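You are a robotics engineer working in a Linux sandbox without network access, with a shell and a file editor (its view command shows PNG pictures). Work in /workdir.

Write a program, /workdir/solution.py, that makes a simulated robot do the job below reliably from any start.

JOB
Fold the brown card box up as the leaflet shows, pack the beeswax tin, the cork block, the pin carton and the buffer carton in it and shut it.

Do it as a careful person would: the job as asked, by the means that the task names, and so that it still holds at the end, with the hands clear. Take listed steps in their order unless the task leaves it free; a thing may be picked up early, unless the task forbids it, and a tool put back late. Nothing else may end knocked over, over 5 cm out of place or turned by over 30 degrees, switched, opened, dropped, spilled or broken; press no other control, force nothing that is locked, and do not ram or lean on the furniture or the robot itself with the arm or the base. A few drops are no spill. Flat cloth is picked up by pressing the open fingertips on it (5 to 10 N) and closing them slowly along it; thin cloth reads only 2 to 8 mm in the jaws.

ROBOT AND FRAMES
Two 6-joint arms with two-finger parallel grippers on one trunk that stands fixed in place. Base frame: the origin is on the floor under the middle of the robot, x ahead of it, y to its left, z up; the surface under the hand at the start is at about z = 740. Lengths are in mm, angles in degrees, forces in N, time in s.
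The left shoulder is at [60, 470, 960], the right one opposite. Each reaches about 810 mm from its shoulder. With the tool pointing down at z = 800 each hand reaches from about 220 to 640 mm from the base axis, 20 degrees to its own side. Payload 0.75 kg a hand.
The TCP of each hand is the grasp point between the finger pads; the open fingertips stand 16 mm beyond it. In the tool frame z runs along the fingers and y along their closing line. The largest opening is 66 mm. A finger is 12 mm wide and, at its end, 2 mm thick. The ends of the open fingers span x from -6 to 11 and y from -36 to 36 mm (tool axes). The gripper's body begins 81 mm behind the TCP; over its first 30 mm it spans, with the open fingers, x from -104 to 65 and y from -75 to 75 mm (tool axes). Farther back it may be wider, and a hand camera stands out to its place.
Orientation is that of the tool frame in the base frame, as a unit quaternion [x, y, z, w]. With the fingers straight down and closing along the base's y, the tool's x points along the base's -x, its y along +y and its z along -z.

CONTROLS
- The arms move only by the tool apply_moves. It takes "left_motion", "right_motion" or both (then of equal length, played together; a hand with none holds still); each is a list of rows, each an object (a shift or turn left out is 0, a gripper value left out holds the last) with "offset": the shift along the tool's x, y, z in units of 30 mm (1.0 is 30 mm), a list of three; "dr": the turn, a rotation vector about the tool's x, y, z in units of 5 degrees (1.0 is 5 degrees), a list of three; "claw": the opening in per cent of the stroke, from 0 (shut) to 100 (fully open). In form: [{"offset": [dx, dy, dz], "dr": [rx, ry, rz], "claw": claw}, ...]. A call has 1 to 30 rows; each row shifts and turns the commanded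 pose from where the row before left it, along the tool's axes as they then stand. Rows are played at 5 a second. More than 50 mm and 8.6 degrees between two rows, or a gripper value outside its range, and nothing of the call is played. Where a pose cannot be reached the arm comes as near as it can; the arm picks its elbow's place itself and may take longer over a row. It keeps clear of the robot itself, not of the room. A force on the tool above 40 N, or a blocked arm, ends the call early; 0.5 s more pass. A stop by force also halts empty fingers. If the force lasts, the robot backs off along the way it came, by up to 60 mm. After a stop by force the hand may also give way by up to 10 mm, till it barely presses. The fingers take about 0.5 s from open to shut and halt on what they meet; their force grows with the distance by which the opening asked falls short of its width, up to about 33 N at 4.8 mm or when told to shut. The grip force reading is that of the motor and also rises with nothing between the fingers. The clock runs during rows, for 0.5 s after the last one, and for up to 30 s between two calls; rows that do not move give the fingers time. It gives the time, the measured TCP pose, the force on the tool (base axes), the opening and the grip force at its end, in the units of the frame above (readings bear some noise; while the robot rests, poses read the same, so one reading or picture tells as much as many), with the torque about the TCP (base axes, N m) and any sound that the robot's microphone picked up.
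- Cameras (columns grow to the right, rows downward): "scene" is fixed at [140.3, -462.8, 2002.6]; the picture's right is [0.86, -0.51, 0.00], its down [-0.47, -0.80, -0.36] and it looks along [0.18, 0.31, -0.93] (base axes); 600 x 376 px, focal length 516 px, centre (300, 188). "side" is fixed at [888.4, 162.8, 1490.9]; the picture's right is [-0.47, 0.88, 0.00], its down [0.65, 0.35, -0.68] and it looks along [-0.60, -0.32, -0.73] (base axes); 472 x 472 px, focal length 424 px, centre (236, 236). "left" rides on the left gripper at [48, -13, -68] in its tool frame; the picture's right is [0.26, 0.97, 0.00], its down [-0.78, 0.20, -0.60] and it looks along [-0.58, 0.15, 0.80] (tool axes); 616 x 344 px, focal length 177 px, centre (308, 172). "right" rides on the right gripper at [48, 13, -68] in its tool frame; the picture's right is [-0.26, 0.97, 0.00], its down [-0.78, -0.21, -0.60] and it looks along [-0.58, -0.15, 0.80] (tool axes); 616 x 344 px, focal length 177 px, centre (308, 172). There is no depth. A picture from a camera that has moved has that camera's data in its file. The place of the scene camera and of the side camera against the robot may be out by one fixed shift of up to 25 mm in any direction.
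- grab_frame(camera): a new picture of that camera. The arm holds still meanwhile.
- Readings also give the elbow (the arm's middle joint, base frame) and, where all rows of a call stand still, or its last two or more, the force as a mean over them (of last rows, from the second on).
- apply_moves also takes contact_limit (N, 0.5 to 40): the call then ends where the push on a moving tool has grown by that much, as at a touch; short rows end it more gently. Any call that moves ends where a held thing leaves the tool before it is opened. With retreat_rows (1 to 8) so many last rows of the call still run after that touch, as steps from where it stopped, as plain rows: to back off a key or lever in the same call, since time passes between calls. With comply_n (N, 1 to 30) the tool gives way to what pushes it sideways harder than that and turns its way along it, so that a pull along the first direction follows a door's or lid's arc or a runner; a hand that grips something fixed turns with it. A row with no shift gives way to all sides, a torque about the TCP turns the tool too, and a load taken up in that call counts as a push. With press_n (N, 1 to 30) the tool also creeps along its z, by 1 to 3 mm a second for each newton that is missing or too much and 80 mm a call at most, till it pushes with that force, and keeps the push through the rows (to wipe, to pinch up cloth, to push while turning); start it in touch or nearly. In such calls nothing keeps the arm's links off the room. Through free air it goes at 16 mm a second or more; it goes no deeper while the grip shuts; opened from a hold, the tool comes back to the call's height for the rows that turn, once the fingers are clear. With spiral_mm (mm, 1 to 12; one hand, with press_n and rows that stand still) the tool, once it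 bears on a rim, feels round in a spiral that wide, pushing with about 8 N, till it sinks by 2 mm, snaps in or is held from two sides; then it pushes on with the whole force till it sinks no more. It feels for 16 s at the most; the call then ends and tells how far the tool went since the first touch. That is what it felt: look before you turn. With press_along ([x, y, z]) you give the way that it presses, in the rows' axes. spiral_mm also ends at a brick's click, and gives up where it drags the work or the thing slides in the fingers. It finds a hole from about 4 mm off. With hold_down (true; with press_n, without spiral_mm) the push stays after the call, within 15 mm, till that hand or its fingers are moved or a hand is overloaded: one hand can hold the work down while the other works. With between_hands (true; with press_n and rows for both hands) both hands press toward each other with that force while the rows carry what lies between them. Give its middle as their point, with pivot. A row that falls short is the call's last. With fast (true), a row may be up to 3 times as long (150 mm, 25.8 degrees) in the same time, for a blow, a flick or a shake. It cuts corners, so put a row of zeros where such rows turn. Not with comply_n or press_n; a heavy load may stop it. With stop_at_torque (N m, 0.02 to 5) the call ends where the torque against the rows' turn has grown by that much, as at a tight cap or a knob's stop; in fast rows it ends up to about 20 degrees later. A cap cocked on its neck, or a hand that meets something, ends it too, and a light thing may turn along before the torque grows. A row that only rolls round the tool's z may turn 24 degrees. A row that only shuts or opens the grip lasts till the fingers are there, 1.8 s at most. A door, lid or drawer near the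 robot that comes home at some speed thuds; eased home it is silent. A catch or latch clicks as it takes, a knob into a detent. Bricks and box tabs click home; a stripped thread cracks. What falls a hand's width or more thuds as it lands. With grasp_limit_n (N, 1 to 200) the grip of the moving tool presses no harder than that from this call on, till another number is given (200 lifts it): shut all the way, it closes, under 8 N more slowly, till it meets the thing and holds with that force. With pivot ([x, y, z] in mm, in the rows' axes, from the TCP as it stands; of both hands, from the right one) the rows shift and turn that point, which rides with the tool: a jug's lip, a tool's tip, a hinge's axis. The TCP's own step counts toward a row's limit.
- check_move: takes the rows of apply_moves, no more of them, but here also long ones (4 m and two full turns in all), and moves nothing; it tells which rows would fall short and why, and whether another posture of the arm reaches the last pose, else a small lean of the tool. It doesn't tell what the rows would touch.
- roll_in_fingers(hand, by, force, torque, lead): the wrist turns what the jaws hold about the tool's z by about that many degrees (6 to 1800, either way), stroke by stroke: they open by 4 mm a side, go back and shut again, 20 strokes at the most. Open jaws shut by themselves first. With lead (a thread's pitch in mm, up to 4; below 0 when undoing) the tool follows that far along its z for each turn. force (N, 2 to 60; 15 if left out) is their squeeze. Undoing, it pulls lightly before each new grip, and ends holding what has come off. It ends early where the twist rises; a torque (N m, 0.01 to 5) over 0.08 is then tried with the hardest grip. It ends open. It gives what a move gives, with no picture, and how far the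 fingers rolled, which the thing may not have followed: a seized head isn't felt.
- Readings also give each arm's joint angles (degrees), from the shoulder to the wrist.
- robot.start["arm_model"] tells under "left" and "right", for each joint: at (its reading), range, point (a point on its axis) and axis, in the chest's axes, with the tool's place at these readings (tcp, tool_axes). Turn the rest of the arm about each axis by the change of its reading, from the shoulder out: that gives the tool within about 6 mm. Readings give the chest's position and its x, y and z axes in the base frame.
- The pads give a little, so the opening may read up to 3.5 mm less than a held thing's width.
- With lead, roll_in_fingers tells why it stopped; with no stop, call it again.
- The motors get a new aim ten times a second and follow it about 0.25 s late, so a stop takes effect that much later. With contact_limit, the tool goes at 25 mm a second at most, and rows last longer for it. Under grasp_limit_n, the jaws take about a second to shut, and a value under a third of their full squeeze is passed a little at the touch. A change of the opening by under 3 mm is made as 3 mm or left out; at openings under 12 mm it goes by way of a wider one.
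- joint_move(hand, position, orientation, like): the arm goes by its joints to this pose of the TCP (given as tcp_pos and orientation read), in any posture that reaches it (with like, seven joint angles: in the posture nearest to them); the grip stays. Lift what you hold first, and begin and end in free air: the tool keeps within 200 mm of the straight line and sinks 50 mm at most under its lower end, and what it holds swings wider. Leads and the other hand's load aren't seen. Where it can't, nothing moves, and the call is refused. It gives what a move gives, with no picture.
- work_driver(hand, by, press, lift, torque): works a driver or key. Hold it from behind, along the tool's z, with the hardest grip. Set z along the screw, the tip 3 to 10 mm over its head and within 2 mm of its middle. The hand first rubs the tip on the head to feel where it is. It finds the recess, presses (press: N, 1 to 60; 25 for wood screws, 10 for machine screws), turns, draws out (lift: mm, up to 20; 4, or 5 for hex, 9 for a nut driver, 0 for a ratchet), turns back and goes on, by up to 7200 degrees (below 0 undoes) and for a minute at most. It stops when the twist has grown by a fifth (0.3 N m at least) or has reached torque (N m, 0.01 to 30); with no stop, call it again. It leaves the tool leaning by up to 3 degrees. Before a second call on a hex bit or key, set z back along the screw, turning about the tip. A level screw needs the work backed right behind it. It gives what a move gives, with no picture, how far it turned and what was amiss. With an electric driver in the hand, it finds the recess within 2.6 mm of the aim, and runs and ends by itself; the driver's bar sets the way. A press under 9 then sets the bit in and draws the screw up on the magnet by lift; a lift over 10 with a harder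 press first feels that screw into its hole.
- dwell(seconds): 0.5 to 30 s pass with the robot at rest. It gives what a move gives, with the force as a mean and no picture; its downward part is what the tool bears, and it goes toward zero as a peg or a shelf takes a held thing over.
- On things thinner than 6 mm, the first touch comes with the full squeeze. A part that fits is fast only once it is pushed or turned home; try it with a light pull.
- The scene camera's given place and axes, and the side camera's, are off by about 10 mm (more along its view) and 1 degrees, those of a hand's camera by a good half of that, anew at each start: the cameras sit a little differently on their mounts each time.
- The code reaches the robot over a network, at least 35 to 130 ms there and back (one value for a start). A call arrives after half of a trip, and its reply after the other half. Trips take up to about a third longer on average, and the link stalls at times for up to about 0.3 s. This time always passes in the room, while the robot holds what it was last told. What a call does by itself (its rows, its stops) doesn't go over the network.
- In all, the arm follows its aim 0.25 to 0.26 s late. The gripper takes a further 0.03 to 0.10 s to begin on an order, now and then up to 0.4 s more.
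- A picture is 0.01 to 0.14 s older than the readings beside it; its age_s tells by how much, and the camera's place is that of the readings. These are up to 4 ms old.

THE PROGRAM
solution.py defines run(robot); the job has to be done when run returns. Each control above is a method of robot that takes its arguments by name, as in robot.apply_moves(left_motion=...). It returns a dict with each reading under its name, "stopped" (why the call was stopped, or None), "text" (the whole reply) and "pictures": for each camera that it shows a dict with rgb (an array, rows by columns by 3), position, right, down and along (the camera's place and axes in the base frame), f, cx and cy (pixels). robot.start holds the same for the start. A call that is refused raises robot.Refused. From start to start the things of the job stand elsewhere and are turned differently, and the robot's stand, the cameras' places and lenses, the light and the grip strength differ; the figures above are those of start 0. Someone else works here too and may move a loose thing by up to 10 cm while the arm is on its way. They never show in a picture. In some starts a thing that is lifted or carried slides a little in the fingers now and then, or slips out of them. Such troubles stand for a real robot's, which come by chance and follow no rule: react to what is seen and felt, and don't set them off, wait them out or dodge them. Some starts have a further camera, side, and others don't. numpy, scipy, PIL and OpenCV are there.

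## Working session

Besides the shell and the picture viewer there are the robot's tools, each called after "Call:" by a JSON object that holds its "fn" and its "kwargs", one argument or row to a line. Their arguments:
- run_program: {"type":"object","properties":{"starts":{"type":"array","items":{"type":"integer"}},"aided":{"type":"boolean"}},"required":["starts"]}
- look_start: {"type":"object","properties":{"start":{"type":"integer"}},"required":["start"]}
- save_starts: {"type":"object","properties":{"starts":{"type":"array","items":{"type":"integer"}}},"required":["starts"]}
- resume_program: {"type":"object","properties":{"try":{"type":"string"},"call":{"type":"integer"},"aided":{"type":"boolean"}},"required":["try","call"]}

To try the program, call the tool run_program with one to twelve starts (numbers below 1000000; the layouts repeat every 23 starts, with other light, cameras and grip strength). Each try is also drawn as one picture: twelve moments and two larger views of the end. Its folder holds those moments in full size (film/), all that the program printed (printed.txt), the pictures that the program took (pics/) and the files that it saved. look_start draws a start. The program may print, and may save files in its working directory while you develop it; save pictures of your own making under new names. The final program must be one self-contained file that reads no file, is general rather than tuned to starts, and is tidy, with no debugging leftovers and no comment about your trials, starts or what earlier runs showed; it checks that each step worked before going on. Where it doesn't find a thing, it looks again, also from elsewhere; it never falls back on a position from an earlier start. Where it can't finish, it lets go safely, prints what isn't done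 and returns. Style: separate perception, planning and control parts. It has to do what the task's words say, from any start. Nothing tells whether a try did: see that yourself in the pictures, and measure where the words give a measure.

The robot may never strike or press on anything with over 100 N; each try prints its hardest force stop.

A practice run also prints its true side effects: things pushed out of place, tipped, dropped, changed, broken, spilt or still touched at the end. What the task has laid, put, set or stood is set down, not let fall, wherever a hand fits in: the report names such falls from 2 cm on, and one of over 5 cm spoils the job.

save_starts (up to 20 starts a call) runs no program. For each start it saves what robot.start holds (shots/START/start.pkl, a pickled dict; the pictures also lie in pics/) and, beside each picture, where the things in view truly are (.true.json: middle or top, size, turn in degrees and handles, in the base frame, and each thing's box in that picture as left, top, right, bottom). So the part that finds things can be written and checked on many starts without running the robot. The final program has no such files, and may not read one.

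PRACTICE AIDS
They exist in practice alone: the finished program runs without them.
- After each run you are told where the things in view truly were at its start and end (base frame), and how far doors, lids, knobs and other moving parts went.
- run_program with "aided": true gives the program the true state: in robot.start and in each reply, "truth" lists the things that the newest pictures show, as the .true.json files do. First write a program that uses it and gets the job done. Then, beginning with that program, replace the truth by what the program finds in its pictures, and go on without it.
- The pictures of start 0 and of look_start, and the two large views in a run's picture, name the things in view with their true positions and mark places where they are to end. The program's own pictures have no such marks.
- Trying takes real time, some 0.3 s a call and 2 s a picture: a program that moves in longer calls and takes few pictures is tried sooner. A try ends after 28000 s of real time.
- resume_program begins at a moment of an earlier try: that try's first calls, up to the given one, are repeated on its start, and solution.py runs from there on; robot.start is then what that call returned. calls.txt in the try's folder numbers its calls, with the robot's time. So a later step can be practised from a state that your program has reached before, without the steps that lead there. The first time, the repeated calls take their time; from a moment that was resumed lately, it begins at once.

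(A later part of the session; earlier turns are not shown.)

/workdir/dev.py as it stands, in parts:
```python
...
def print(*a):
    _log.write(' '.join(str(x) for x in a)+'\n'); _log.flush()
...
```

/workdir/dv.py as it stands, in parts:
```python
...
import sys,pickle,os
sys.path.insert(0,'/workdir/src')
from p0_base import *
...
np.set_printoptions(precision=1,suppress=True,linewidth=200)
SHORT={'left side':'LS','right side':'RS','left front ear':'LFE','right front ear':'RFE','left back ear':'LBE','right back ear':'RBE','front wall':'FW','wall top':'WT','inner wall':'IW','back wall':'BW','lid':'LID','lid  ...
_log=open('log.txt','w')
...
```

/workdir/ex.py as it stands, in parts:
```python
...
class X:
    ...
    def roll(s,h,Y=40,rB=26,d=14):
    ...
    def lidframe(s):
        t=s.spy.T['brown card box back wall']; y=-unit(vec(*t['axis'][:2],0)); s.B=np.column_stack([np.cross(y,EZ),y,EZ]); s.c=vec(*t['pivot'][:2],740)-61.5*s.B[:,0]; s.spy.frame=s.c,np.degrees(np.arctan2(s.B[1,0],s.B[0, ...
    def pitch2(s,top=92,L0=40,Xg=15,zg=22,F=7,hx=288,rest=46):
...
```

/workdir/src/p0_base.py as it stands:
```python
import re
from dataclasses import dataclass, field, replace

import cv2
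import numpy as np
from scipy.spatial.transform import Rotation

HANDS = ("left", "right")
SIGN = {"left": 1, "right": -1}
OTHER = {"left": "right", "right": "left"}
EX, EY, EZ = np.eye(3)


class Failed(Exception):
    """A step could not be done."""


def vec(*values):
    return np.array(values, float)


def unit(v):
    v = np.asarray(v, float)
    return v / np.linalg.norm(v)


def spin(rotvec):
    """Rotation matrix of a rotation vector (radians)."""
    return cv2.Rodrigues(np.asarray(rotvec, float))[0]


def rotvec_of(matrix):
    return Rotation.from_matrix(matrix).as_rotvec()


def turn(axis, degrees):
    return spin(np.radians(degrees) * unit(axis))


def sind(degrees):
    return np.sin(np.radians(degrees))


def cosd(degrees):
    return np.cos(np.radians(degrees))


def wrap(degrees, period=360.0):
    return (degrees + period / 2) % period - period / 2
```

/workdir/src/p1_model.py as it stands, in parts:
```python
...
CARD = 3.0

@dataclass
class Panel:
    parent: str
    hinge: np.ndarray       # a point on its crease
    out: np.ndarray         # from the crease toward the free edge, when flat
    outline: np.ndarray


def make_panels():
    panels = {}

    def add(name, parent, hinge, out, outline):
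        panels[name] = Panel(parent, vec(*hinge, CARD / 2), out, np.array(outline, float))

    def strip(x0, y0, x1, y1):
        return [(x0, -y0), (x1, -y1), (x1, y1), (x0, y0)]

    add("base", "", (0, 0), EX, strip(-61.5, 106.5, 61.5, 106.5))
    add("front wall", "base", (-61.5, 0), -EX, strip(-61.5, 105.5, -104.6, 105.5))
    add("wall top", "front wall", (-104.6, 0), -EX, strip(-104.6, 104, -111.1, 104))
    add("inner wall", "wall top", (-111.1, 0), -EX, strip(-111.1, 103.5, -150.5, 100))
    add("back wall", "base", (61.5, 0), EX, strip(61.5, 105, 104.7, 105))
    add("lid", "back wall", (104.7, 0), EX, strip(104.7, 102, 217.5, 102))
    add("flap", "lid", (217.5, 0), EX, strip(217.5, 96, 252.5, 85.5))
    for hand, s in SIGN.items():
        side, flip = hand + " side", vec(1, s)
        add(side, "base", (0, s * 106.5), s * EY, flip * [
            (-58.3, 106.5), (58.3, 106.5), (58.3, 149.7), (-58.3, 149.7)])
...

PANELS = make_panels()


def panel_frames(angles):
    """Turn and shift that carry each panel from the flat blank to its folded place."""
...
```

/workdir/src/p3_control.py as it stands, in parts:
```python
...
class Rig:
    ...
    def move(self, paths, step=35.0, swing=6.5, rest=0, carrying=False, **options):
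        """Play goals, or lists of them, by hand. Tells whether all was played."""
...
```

```bash
cd /workdir; grep -v -E "^(left_|right_|chest|left joints|right joints)" runs/068_start6/text.txt | grep -v -E "^#[0-9]+ time: [0-9.]+$" | cut -c1-260 | sort | uniq -c | sort -rn | head -12; cat avg.py | head -30; cat rect.py | head -30; python - <<'E'
import pickle,numpy as np
from scipy.spatial.transform import Rotation
np.set_printoptions(precision=2,suppress=True)
for i in (0,1,2,5):
    s=pickle.load(open('shots/%d/start.pkl'%i,'rb'))
    for h in('left','right'):
        p=s['pictures'][h]; R=Rotation.from_quat(s[h+'_orientation']).as_matrix()
        print(i,h,R.T@(np.array(p['position'])-s[h+'_tcp_pos']),R.T@p['along'],R.T@p['right'],p['f'],p['cx'],p['cy'],p['rgb'].shape)
    p=s['pictures']['scene']; print(np.array(p['position']),p['f'],p['rgb'].shape)
E
```

```text
      1 right hand out of reach, approached as far as the arm can: row 8 (row 8: the arm would meet the robot's body; short by 5.0 mm and 3.0 degrees)
      1 right hand out of reach, approached as far as the arm can: row 24 (row 24: joint 6 at its end (1 is at the shoulder); short by 15.0 mm and 6.0 degrees)
      1 #9 taken
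      1 #8 taken
      1 #53 taken
      1 #52 taken
      1 #5 taken
      1 #48 taken
      1 #47 taken
      1 #43 taken
      1 #42 taken
      1 #4 taken
from rect import *
import glob
res=1.0
def feat(im):
    g=np.log(im.astype(np.float32)+5)
    f=g.mean(2); c=g[...,0]-g[...,1]
    return f,c
ims=[]
for s in range(23):
    d=pickle.load(open(f'shots/{s}/start.pkl','rb'))
    b=[t for t in json.load(open(f'shots/{s}/pics/000_scene.true.json'))['things'] if t['name']=='brown card box'][0]
    for c in('scene','side'):
        im=rectify(d['pictures'][c],-200,300,-200,200,res,pose=(*b['centre'][:2],b['yaw']+90))
        ims.append(im)
def hp(im):
    f,c=feat(im); r=im.astype(np.float32)
    ok=((r[...,0]>r[...,2]*1.15)&(r[...,0]>90)).astype(np.uint8); ok=cv2.erode(ok,np.ones((9,9),np.uint8)).astype(np.float32)
    nb=lambda a,s:cv2.GaussianBlur(a*ok,(0,0),s)/(cv2.GaussianBlur(ok,(0,0),s)+1e-3)
    return (nb(f,1.5)-nb(f,8))*ok,ok
H=[hp(i) for i in ims]
ref=H[2*19+1][0]*0+H[2*2+1][0]; 
for it in range(3):
    acc=[];W=[]
    for im,(h,ok) in zip(ims,H):
        r=cv2.matchTemplate(h,ref[40:-40,40:-40],cv2.TM_CCORR_NORMED); _,v,_,loc=cv2.minMaxLoc(r)
        M=np.array([[1,0,loc[0]-40],[0,1,loc[1]-40]],np.float32)
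        try: v,M=cv2.findTransformECC(ref,h,M,cv2.MOTION_AFFINE,(3,50,1e-5),ok.astype(np.uint8),3)
        except cv2.error: continue
        if v<0.45: continue
        W.append(M)
import pickle,json,cv2,numpy as np
def proj(c,P):
    d=P-np.array(c['position']); z=d@np.array(c['along'])
    return np.stack([c['cx']+c['f']*(d@np.array(c['right']))/z,c['cy']+c['f']*(d@np.array(c['down']))/z],-1)
def rectify(c,x0,x1,y0,y1,res,z=743,pose=None):
    X,Y=np.meshgrid(np.arange(x1,x0,-res),np.arange(y1,y0,-res),indexing='ij')
    if pose is not None:
        a=np.radians(pose[2]); X,Y=pose[0]+X*np.cos(a)-Y*np.sin(a),pose[1]+X*np.sin(a)+Y*np.cos(a)
    uv=proj(c,np.stack([X,Y,np.full(X.shape,z)],-1)).astype(np.float32)-0.5
    return cv2.remap(c['rgb'],uv[...,0],uv[...,1],cv2.INTER_CUBIC)
if __name__=='__main__':
    ims=[]
    for s in range(23):
        d=pickle.load(open(f'shots/{s}/start.pkl','rb'))
        im=rectify(d['pictures']['scene'],50,850,-520,440,2.5)[...,::-1].copy()
        for x in range(100,850,100): cv2.line(im,(0,int((850-x)/2.5)),(400,int((850-x)/2.5)),(255,0,0),1)
        cv2.line(im,(176,0),(176,400),(255,0,0),1)
        cv2.putText(im,str(s),(5,25),0,1,(0,0,255),2); ims.append(im)
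    ims.append(ims[0]*0)
    cv2.imwrite('v/a.png',np.vstack([np.hstack(ims[i*5:i*5+5]) for i in range(4)]))
0 left [ 47.11 -12.68 -68.54] [-0.58  0.15  0.8 ] [0.26 0.97 0.  ] 177.4 308.0 172.0 (344, 616, 3)
0 right [ 47.74  13.04 -68.73] [-0.58 -0.15  0.8 ] [-0.26  0.97 -0.  ] 177.4 308.0 172.0 (344, 616, 3)
[ 140.3 -462.8 2002.6] 516.5 (376, 600, 3)
1 left [ 46.57 -13.01 -69.22] [-0.58  0.15  0.8 ] [0.26 0.97 0.  ] 177.4 308.0 172.0 (344, 616, 3)
1 right [ 48.24  13.36 -68.96] [-0.58 -0.15  0.8 ] [-0.26  0.97 -0.  ] 177.4 308.0 172.0 (344, 616, 3)
[ -63.1  -21.9 2050.3] 516.5 (376, 600, 3)
2 left [ 48.02 -12.26 -69.07] [-0.58  0.15  0.8 ] [ 0.25  0.97 -0.  ] 177.4 308.0 172.0 (344, 616, 3)
2 right [ 47.04  12.54 -68.53] [-0.58 -0.15  0.8 ] [-0.26  0.97  0.  ] 177.4 308.0 172.0 (344, 616, 3)
[ 210.1 -168.6 1692.8] 394.1 (376, 600, 3)
5 left [ 47.77 -12.92 -68.91] [-0.58  0.15  0.8 ] [0.26 0.97 0.  ] 177.4 308.0 172.0 (344, 616, 3)
5 right [ 47.    13.04 -68.65] [-0.58 -0.15  0.8 ] [-0.26  0.97  0.  ] 177.4 308.0 172.0 (344, 616, 3)
[ 848.6 -484.4 1350.6] 437.4 (376, 600, 3)
```

```bash
cd /workdir; cat > t1.py <<'E'
import glob,pickle,cv2,numpy as np
rows=[]
for st,i in((0,3),(6,5),(10,8),(16,0),(21,17)):
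    p=pickle.load(open('runs/068_start%d/pics.pkl'%st,'rb'))[i]; im=p['pic']['rgb']; im=cv2.resize(im,(616,344))
    L=np.log(cv2.GaussianBlur(im.astype(np.float32),(0,0),0.8)+10); a=L[...,0]-L[...,1]; b=L[...,1]-L[...,2]
    n=lambda x,k:cv2.cvtColor(np.clip(128+k*(x-np.median(x[im.mean(2)>110])),0,255).astype(np.uint8),cv2.COLOR_GRAY2BGR)
    rows.append(np.hstack([im[...,::-1],n(a,1000),n(a-0.7*b,1500)]))
cv2.imwrite('v/a.png',np.vstack(rows))
E
python t1.py
```

```text
(no output)
```

View /workdir/v/a.png

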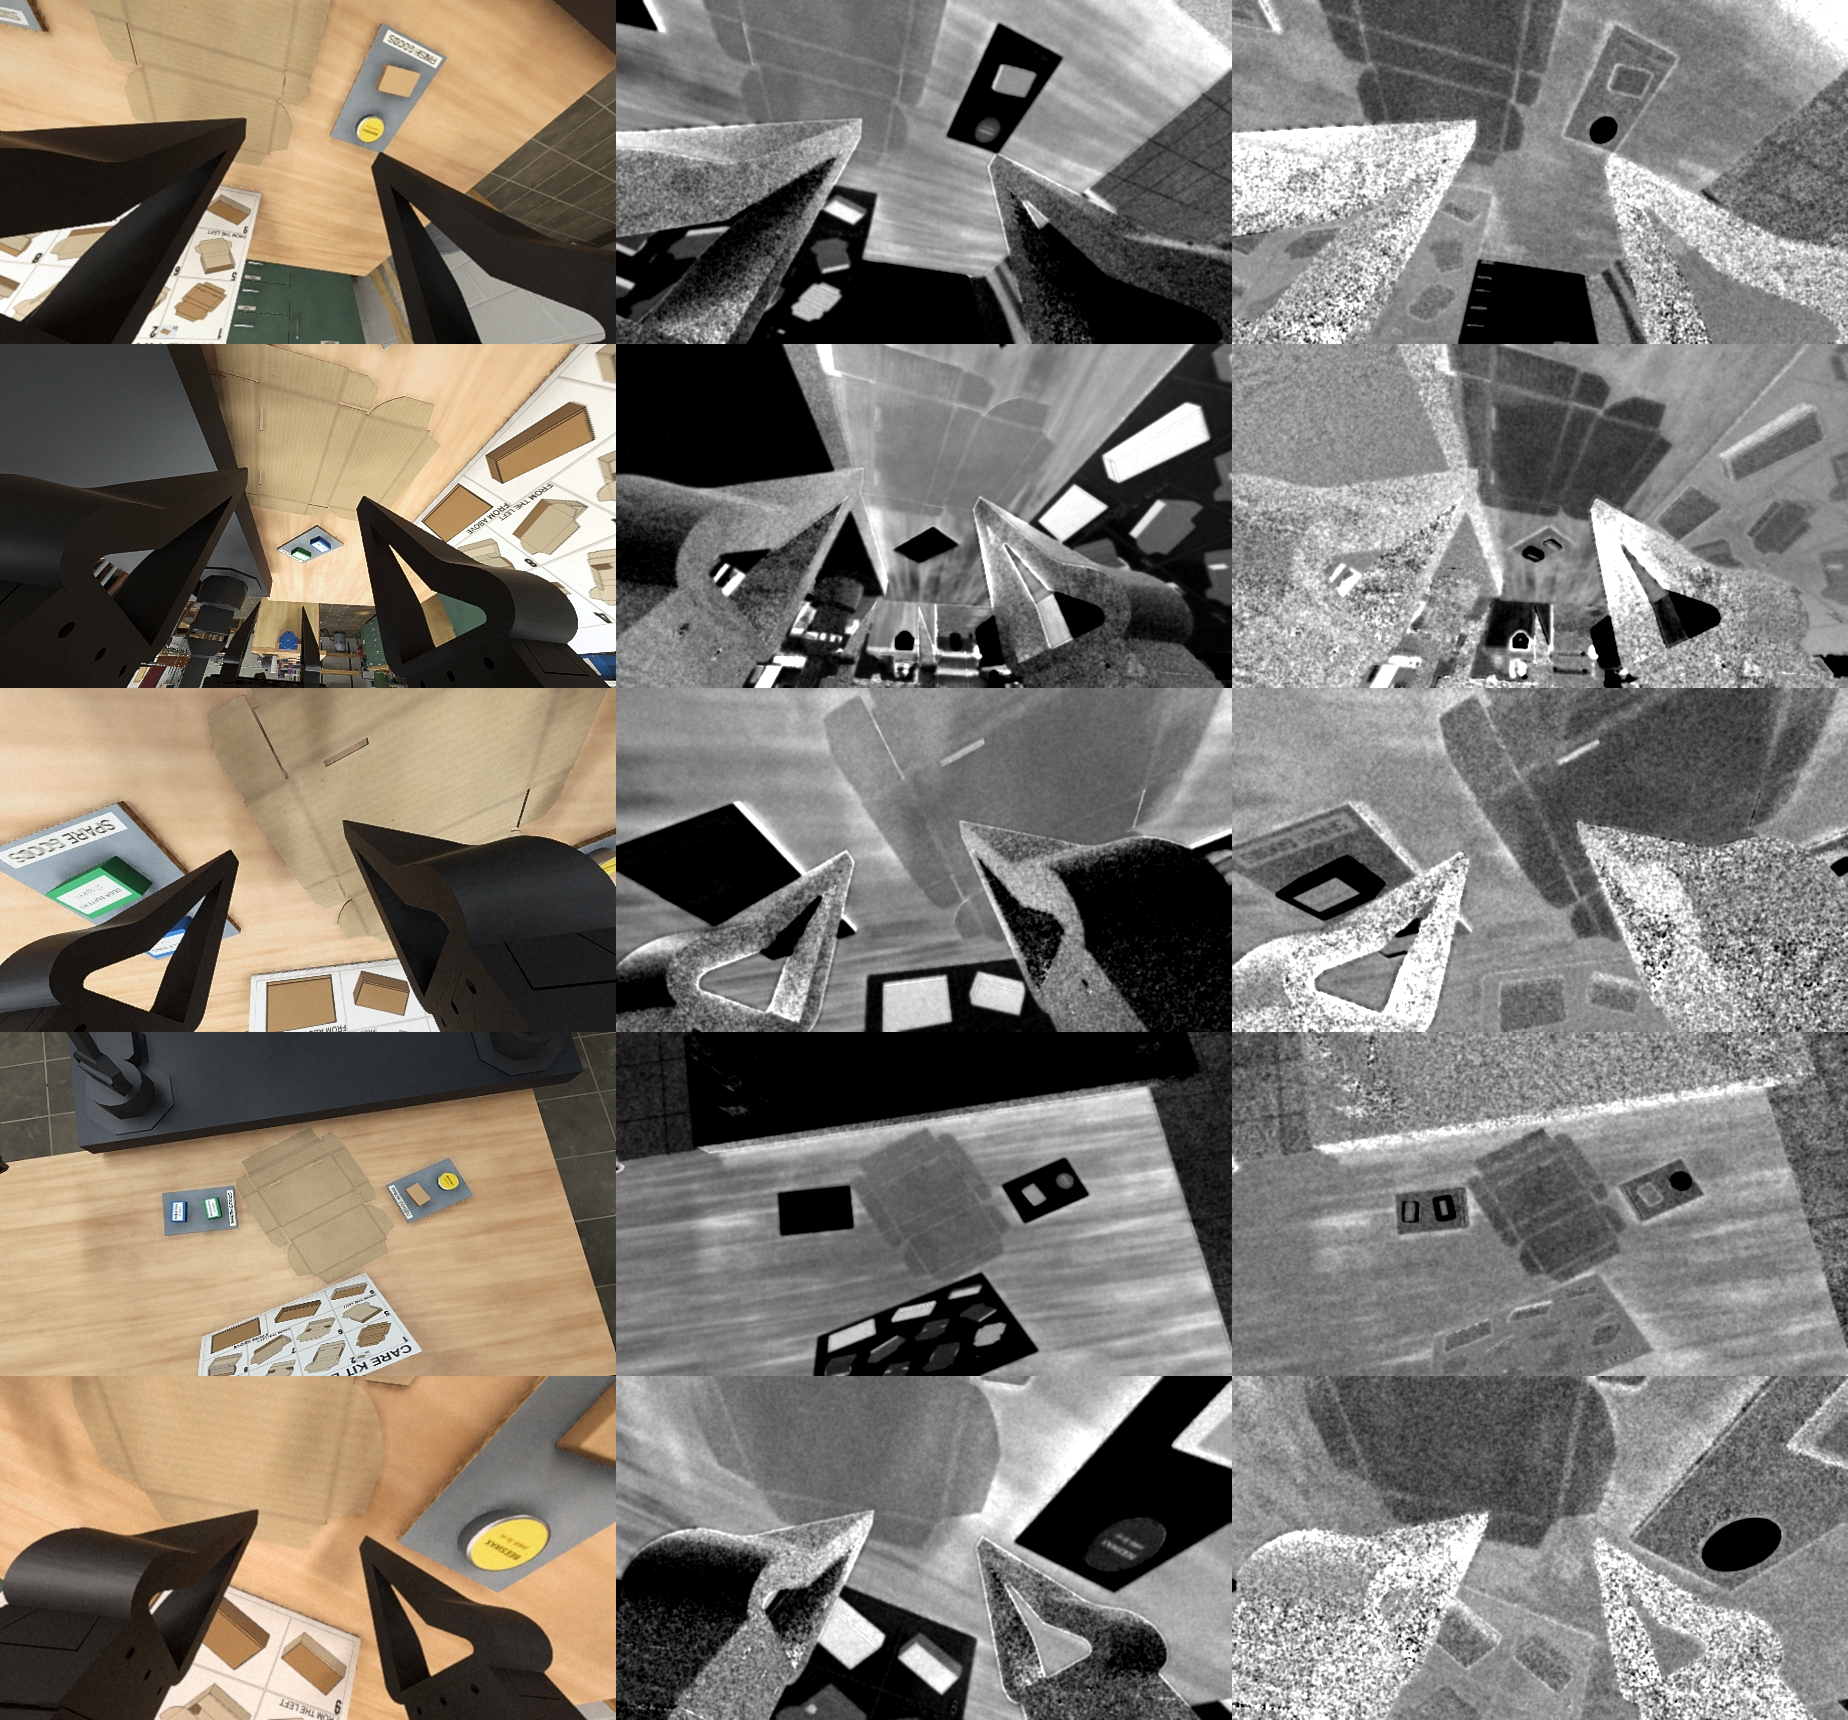

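```bash
cd /workdir; cat > src/p2_see.py <<'E'
from p1_model import *

# ----------------------------------------------------------------------------
# Perception
# ----------------------------------------------------------------------------

DIRECTIONS = 12     # of the edges that are told apart
NEUTRAL = 0.3       # edge strength that speaks neither for nor against a fit


def blur(image, sigma):
    return cv2.GaussianBlur(image, (0, 0), sigma)


def disc(radius):
    return cv2.getStructuringElement(cv2.MORPH_ELLIPSE, (2 * radius + 1, 2 * radius + 1))


class View:
    """A picture and the camera that took it."""

    def __init__(self, picture):
        self.rgb = np.asarray(picture["rgb"])
        self.position = np.array(picture["position"], float)
        axes = np.array([picture[key] for key in ("right", "down", "along")])
        self.axes = Rotation.from_matrix(axes.T).as_matrix()
        self.f = picture["f"]
        self.centre = vec(picture["cx"], picture["cy"]) - 0.5
        self.size = np.array(self.rgb.shape[1::-1])

    def moved(self, shift, rot, pivot):
        """The same picture from a camera that is turned about a pivot and shifted."""
        view = copy.copy(self)
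        view.position = pivot + shift + rot @ (self.position - pivot)
        view.axes = rot @ self.axes
        return view

    def local(self, points):
        return (points - self.position) @ self.axes

    def pixels(self, local):
        return self.centre + self.f * local[..., :2] / np.maximum(local[..., 2:], 5)

    def project(self, points):
        return self.pixels(self.local(points))

    def on_level(self, pixels, z):
        rays = np.insert((pixels - self.centre) / self.f, 2, 1, axis=-1) @ self.axes.T
        return self.position + rays * (z - self.position[2]) / np.minimum(rays[..., 2:], -0.05)


def robot_mask(rgb):
    """The black and grey parts of the robot."""
    smooth = blur(rgb.astype(np.float32), 1.0)
    value = smooth.max(2) / np.percentile(smooth[..., 0], 90)
    grey = smooth[..., 2] > 0.78 * smooth[..., 0]
    dark = ((value < 0.24) | (grey & (value < 0.5))).astype(np.uint8)
    return cv2.dilate(cv2.morphologyEx(dark, cv2.MORPH_OPEN, disc(3)), disc(4)) > 0


def colour_planes(rgb):
    """Lightness, and a tint that is lower on card than on wood, in light or shade."""
    red, green, blue = cv2.split(np.log(blur(rgb.astype(np.float32), 0.6) + 10))
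    return (red + green + blue) / 3, red - 1.7 * green + 0.7 * blue, red - blue


class EdgeMaps:
    """For each direction and pixel, how much of a sharp edge is there (0 to 1)."""

    def __init__(self, rgb):
        light, tint, warmth = colour_planes(rgb)
        trust = np.clip(np.exp(light) / 130, 0, 1)
        slopes = [(gain * cv2.Sobel(plane, -1, 1, 0) / 8, gain * cv2.Sobel(plane, -1, 0, 1) / 8)
                  for plane, gain in ((light, 1.0), (blur(tint, 1.0), 5 * trust),
                                      (blur(warmth, 0.6), 0.7 * trust))]
        self.hidden = robot_mask(rgb)
        v, u = np.mgrid[-7:8, -7:8].astype(np.float32)
        maps = []
        for angle in np.arange(DIRECTIONS) * np.pi / DIRECTIONS:
            c, s = np.float32(np.cos(angle)), np.float32(np.sin(angle))
            across, along = u * c + v * s, v * c - u * s
            line = np.exp(-across ** 2 / 0.5 - along ** 2 / 24)
            band = np.exp(-across ** 2 / 32 - along ** 2 / 8)
            strength = np.sqrt(sum(cv2.filter2D(du * c + dv * s, -1, line / line.sum()) ** 2
                                   for du, dv in slopes))
            around = cv2.filter2D(strength, -1, band / band.sum())
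            peak = np.maximum(strength - 0.8 * around, 0)
            maps.append(peak / (peak + 0.008 + 0.35 * around))
        self.maps = np.array(maps)
        self.maps[:, self.hidden] = 0
        self.spreads = {}

    def spread(self, radius):
        """Maps less their neutral level, in which an edge counts from this far off."""
        if radius not in self.spreads:
            maps = np.array([blur(cv2.dilate(m, disc(radius)), 0.5 + radius / 2.5)
                             for m in self.maps]) - (NEUTRAL - 0.08 + 0.012 * radius)
            maps[:, self.hidden] = np.maximum(maps[:, self.hidden], 0)
            maps[:, [0, -1]] = maps[:, :, [0, -1]] = 0
            self.spreads[radius] = maps.astype(np.float32)
        return self.spreads[radius]

    def read(self, radius, directions, pixels):
        maps = self.spread(radius)
        _, height, width = maps.shape
        u = np.clip(pixels[..., 0] + 0.5, 0, width - 1).astype(np.int32)
        v = np.clip(pixels[..., 1] + 0.5, 0, height - 1).astype(np.int32)
        return maps.ravel()[(directions * height + v) * width + u]


@dataclass
class Edges:
    """Points on the visible edges of a model, and how the unknowns move them."""
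    points: np.ndarray
    along: np.ndarray       # the piece of edge that each point stands for
    motion: np.ndarray      # by point, axis and unknown
    parts: np.ndarray

    def take(self, chosen):
        return Edges(self.points[chosen], self.along[chosen], self.motion[chosen], self.parts[chosen])


class Match:
    """The edges of a model, laid over a picture."""

    def __init__(self, view, maps, edges, margin):
        self.view, self.maps = view, maps
        pixels = view.project(edges.points)
        piece = view.project(edges.points + edges.along) - pixels
        length = np.linalg.norm(piece, axis=1) + 1e-9
        chosen = ((pixels > -margin) & (pixels < view.size + margin)).all(1)
        chosen &= view.local(edges.points)[:, 2] > 25
        self.edges, self.pixels = edges.take(chosen), pixels[chosen]
        self.normals = (piece[:, ::-1] * [1, -1] / length[:, None])[chosen]
        self.weights = np.minimum(length[chosen], 5).astype(np.float32) / 7
        angle = np.arctan2(self.normals[:, 1], self.normals[:, 0])
        self.directions = np.round(angle / np.pi * DIRECTIONS).astype(np.int32) % DIRECTIONS
        self.local = view.local(self.edges.points).astype(np.float32)
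        self.motion = np.einsum("nak,ab->knb", self.edges.motion, view.axes).astype(np.float32)
        flow = view.pixels(self.local + 0.01 * self.motion) - self.pixels
        self.flow = 100 * np.einsum("kna,na->nk", flow, self.normals)

    def scores(self, steps, radius, most=400):
        every = slice(None, None, len(self.local) // most + 1)
        motion = self.motion[:, every]
        moved = (steps.astype(np.float32) @ motion.reshape(len(motion), -1)).reshape(len(steps), -1, 3)
        pixels = self.view.pixels(self.local[every] + moved)
        return every.step * self.maps.read(radius, self.directions[every], pixels) @ self.weights[every]

    def strength(self):
        """Edge strength at each point, and whether the point can be seen at all."""
        u, v = np.clip(self.pixels, 0, self.view.size - 1).astype(int).T
        seen = ~self.maps.hidden[v, u] & ((self.pixels > 2) & (self.pixels < self.view.size - 3)).all(1)
        return self.maps.read(1, self.directions, self.pixels) + NEUTRAL, seen

    def search(self, start, radii, rng):
        """Steps of the unknowns, in units of their doubt, toward the best fits."""
        count = len(start)
        spread = self.flow.T @ (self.flow * self.weights[:, None]) / (self.weights.sum() + 1e-6)
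        steps = np.zeros((1, count))
        if radii[0] > 3:
            steps = np.vstack([steps, 1.1 * rng.standard_normal((5000, count)) - start])
        for radius in np.repeat(radii, 2):
            root = np.linalg.cholesky(np.linalg.inv(3 * count * spread / (radius + 1) ** 2 + 3 * np.eye(count)))
            for _ in range(2):
                worth = self.scores(steps, radius, 150 if radius > 3 else 500)
                worth -= 0.5 * ((start + steps) ** 2).sum(1)
                best = steps[np.argsort(-worth)[:60 if radius > 1 else 15]]
                noise = rng.standard_normal((len(best), 20, count)) @ root.T
                steps = (best[:, None] + noise * np.linspace(0, 1.6, 20)[:, None]).reshape(-1, count)
        return best[0]


@dataclass
class Fit:
    values: np.ndarray
    doubts: np.ndarray      # that are left
    worth: float
    match: Match

    def support(self, parts=None):
        """Mean edge strength on some parts, and the length of edge in view (pixels)."""
        strength, seen = self.match.strength()
        if parts is not None:
            seen &= np.isin(self.match.edges.parts, parts)
        weights = self.match.weights * seen
        return (weights @ strength) / (weights.sum() + 1e-6), 7 * weights.sum()


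def fit_edges(maps, scene_at, doubts, seed=0):
    """Find the unknowns for which scene_at(unknowns), a view and edges, fits a picture."""
    rng = np.random.default_rng(seed)

    def match_at(units, margin):
        view, edges = scene_at(units * doubts)
        return Match(view, maps, replace(edges, motion=edges.motion * doubts), margin)

    units = np.zeros(len(doubts))
    for radii, margin in (((10, 6, 3), 30), ((3, 2, 1), 5), ((1, 0), 0)):
        match = match_at(units, margin)
        if len(match.local) > 10:
            units = units + match.search(units, radii, rng)
    match = match_at(units, 0)
    strength, seen = match.strength()
    weights = match.weights * seen * (strength > 0.4) / 12
    known = match.flow.T @ (match.flow * weights[:, None]) + np.eye(len(doubts))
    worth = match.weights @ ((strength - NEUTRAL) * seen) - 0.5 * units @ units
    return Fit(units * doubts, doubts * np.sqrt(np.diag(np.linalg.inv(known))), worth, match)


def swing(points, pivot, axis):
    """Motion of points for each degree of a turn."""
    return np.radians(np.cross(axis, points - pivot))


def inside(outline, points):
    """Which points lie in a convex outline."""
    sides = np.roll(outline, -1, 0) - outline
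    offsets = points[:, None, :2] - outline
    turns = sides[:, 0] * offsets[..., 1] - sides[:, 1] * offsets[..., 0]
    return (turns > 0).all(1) | (turns < 0).all(1)


def box_edges(box, eye, free):
    """Edges of the box seen from a point, moved by its x, y, heading and the free creases."""
    frames = box.frames()
    eyes = {name: (eye - shift) @ rot for name, (rot, shift) in frames.items()}
    points, along, parts = [], [], []

    def add(name, start, end):
        rot, shift = frames[name]
        count = int(np.linalg.norm(end - start) / 3) + 1
        steps = (np.arange(count)[:, None] + 0.5) / count
        points.append((start + steps * (end - start)) @ rot.T + shift)
        along.append(np.tile(rot @ (end - start) / count, (count, 1)))
        parts.extend(count * [name])

    for name, start, end, outward in CUTS:
        facing = (eyes[name][:2] - start) @ outward > 0
        for z, in_view in ((CARD, eyes[name][2] > CARD), (0, eyes[name][2] < 0)):
            if in_view or facing:
                add(name, np.append(start, z), np.append(end, z))
    for name, (start, end) in CREASES.items():
        panel, angle = PANELS[name], box.angles[name]
        above = [eyes[n][2] > CARD for n in (name, panel.parent)]
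        corner = CARD / 2 * (EZ + np.tan(np.radians(min(angle, 110) / 2)) * panel.out)
        if angle > 25:
            side = 1 if all(above) else -0.7
            add(name, start + side * corner, end + side * corner)
    points, along, parts = np.vstack(points), np.vstack(along), np.array(parts)

    seen = np.ones(len(points), bool)
    for name, panel in PANELS.items():
        rot, shift = frames[name]
        local = (points - shift) @ rot
        height, eye_height = local[:, 2] - CARD / 2, eyes[name][2] - CARD / 2
        behind = (height * np.sign(eye_height) < -1.2) & (parts != name)
        share = (height / (height - eye_height + 1e-9))[behind, None]
        seen[behind] &= ~inside(panel.outline, local[behind] + share * (eyes[name] - local[behind]))
    points, along, parts = points[seen], along[seen], parts[seen]

    motion = [np.tile(EX, (len(points), 1)), np.tile(EY, (len(points), 1)), swing(points, box.origin, EZ)]
    for name in free:
        rot, shift = frames[name]
        panel = PANELS[name]
        carried = np.isin(parts, beyond(name)) - float(box.root in beyond(name))
        motion.append(carried[:, None] * swing(points, rot @ panel.hinge + shift, rot @ np.cross(panel.out, EZ)))
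    return Edges(points, along, np.stack(motion, -1), parts)


def fit_box(view, pivot, box, camera_doubt, box_doubt, crease_doubts, maps=None, seed=0):
    """Fit camera (shift, turn about the pivot), box (x, y, heading) and creases to a picture."""
    def scene_at(values):
        moved = view.moved(values[:3], spin(np.radians(values[3:6])), pivot)
        edges = box_edges(box.changed(values[6:9], dict(zip(crease_doubts, values[9:]))),
                          moved.position, crease_doubts)
        camera = [np.tile(-axis, (len(edges.points), 1)) for axis in np.eye(3)]
        camera += [-swing(edges.points, pivot + values[:3], axis) for axis in np.eye(3)]
        return moved, replace(edges, motion=np.dstack([np.stack(camera, -1), edges.motion]))

    doubts = np.r_[camera_doubt, box_doubt, list(crease_doubts.values())]
    return fit_edges(maps or EdgeMaps(view.rgb), scene_at, doubts, seed)
E
python - <<'E'
s=open('src/p0_base.py').read()
s=s.replace("import re\n","import copy\nimport re\n")
open('src/p0_base.py','w').write(s)
s=open('src/p1_model.py').read()
s=s.replace('''PANELS = make_panels()
''','''def make_lines():
    """Cut edges (panel, ends, outward normal) and creases (ends) of the flat blank."""
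    creases = {}
    for name, panel in PANELS.items():
        ends = panel.outline[np.abs((panel.outline - panel.hinge[:2]) @ panel.out[:2]) < 0.1]
        if panel.parent:
            creases[name] = np.insert(ends, 2, CARD / 2, axis=1)
    cuts = []
    for name, panel in PANELS.items():
        joined = [creases[n] for n in creases if name in (n, PANELS[n].parent)]
        slots = [np.array([(x, s * y) for x, y in SLOT]) for s in (1, -1) if name == "base"]
        for outline in [panel.outline] + slots:
            for start, end in zip(outline, np.roll(outline, -1, 0)):
                outward = unit((end - start)[::-1] * [1, -1])
                outward *= np.sign(outward @ (start - outline.mean(0))) * (1 if outline is panel.outline else -1)
                if not any(np.abs((ends[:, :2] - start) @ outward).max() < 0.1 for ends in joined):
                    cuts.append((name, start, end, outward))
    return cuts, creases


PANELS = make_panels()
SLOT = [(-57.5, 40), (-52.5, 40), (-52.5, 76), (-57.5, 76)]
CUTS, CREASES = make_lines()


def beyond(name):
    """A panel and all that hang on it."""
    return [name] + [n for child, panel in PANELS.items() if panel.parent == name for n in beyond(child)]
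''')
s+='''

@dataclass
class Box:
    """Where the box is and how far each crease is folded. The root panel lies on the table."""
    origin: np.ndarray
    heading: float
    angles: dict = field(default_factory=lambda: dict.fromkeys(CREASES, 0.0))
    root: str = "base"

    @property
    def rot(self):
        return turn(EZ, self.heading)

    def at(self, *point):
        return self.origin + self.rot @ np.ravel(point)

    def frames(self):
        frames = panel_frames(self.angles)
        rot = self.rot @ frames[self.root][0].T
        shift = self.origin - rot @ frames[self.root][1]
        return {name: (rot @ frames[name][0], rot @ frames[name][1] + shift) for name in PANELS}

    def changed(self, move, folds):
        angles = {name: angle + folds.get(name, 0.0) for name, angle in self.angles.items()}
        return Box(self.origin + vec(move[0], move[1], 0), self.heading + move[2], angles, self.root)
'''
open('src/p1_model.py','w').write(s)
E
cat > pv.py <<'E'
"""offline perception helpers"""
import sys,glob,pickle,time
sys.path.insert(0,'/workdir/src')
from p2_see import *
np.set_printoptions(precision=1,suppress=True,linewidth=200)
TN={n:'brown card box '+n.replace(' wing',' lid wing').replace('flap','lid flap') for n in CREASES}
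def truebox(T):
    b=T['brown card box']; ang={n:T.get(TN[n],{}).get('now',0.) for n in CREASES}
    if b['tilt']>20:
        t=T['brown card box back wall']; y=-unit(vec(*t['axis'][:2],0)); x=np.cross(y,EZ)
        return Box(vec(*t['pivot'][:2],740)-61.5*x,np.degrees(np.arctan2(x[1],x[0])),ang,'lid')
    return Box(vec(*b['centre'][:2],740),b['yaw']+90,ang)
def tippose(p):
    h=p['cam']; R=Rotation.from_quat(p['reading'][h+'_orientation']).as_matrix(); return np.array(p['reading'][h+'_tcp_pos'])+16*R[:,2],R
def draw(match,txt='',sc=1,also=None):
    im=cv2.resize(match.view.rgb[...,::-1],None,fx=sc,fy=sc,interpolation=cv2.INTER_CUBIC); st,seen=match.strength()
    if also is not None:
        for u,v in also.pixels: cv2.circle(im,(int((u+.5)*sc),int((v+.5)*sc)),0,(255,255,0))
    for (u,v),s,ok in zip(match.pixels,st,seen):
        if ok: cv2.circle(im,(int((u+.5)*sc),int((v+.5)*sc)),0,(255,0,0) if s>0.4 else (0,0,255))
    cv2.putText(im,txt,(3,14),0,0.45,(0,0,0),3); cv2.putText(im,txt,(3,14),0,0.45,(255,255,255),1); return im
def mont(ims,cols,name='v/a.png'):
    h=max(i.shape[0] for i in ims); w=max(i.shape[1] for i in ims)
    ims=[cv2.copyMakeBorder(i,0,h-i.shape[0],0,w-i.shape[1],0) for i in ims]
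    while len(ims)%cols: ims.append(np.zeros_like(ims[0]))
    cv2.imwrite(name,np.vstack([np.hstack(ims[i:i+cols]) for i in range(0,len(ims),cols)]))
E
cat > t1.py <<'E'
from pv import *
P=pickle.load(open('runs/068_start%s/pics.pkl'%sys.argv[1],'rb')); ims=[]
for p in P[3::2]:
    v=View(p['pic']); tip,R=tippose(p); t=time.time(); m=EdgeMaps(v.rgb); t1=time.time()
    f=fit_box(v,tip,truebox(p['truth']),[7,7,7,2.5,2.5,2.5],[.01,.01,.01],{},m)
    print(p['n'],f.values[:6],f.doubts[:6],'%.0f'%f.worth,'%.2f %.0f'%f.support(),'%.1f %.1f'%(t1-t,time.time()-t1))
    ims.append(draw(f.match,str(p['n'])))
ims.append(cv2.cvtColor((m.maps.max(0)*255).astype(np.uint8),cv2.COLOR_GRAY2BGR))
mont(ims,3)
E
python t1.py 10
```

```text
8 [ 6.3  2.1 -2.   3.   1.5  0.4] [4.8 4.5 3.7 0.9 1.1 0.5] 36 0.70 650 0.3 0.4
11 [ 2.2  6.1 -5.3  2.2  1.7 -0.1] [3.3 2.8 2.4 0.7 0.7 0.3] 63 0.67 1218 0.3 0.4
14 [ 1.1  9.7  1.7 -1.3 -1.9  0.9] [2.7 1.9 3.5 0.6 0.7 0.5] 30 0.60 724 0.3 0.3
17 [ 7.5  1.4 -3.3  2.   2.6 -0.6] [1.1 1.  1.5 0.4 0.5 0.3] 47 0.69 874 0.3 0.3
20 [13.  17.5 -2.2 -2.8  0.7  0.2] [1.2 1.1 2.1 0.4 0.7 0.3] 34 0.58 973 0.3 0.4
23 [21.2 13.4  5.  -3.2  5.   0.4] [1.4 1.1 1.6 0.4 0.8 0.2] 26 0.52 1142 0.3 0.3
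26 [19.   9.3  2.3  2.8 -0.2  2.3] [1.8 1.6 1.4 0.4 0.5 0.5] 53 0.71 1005 0.3 0.3
29 [ 7.   5.5 -4.6  1.9  0.8 -0.2] [2.1 2.  2.3 0.8 1.5 0.5] 23 0.69 439 0.3 0.2
32 [13.4  8.7 -3.3  2.9  1.3  1.2] [1.1 1.4 1.8 0.5 0.7 0.3] 40 0.70 778 0.3 0.3
35 [ 6.   4.3 -2.5  4.2  1.4  1.3] [1.4 1.  1.5 0.4 0.4 0.2] 88 0.70 1596 0.3 0.4
38 [ 5.3  6.5 -6.3  2.2  1.   0.3] [4.9 4.4 3.8 0.9 1.1 0.6] 36 0.70 671 0.3 0.4
```

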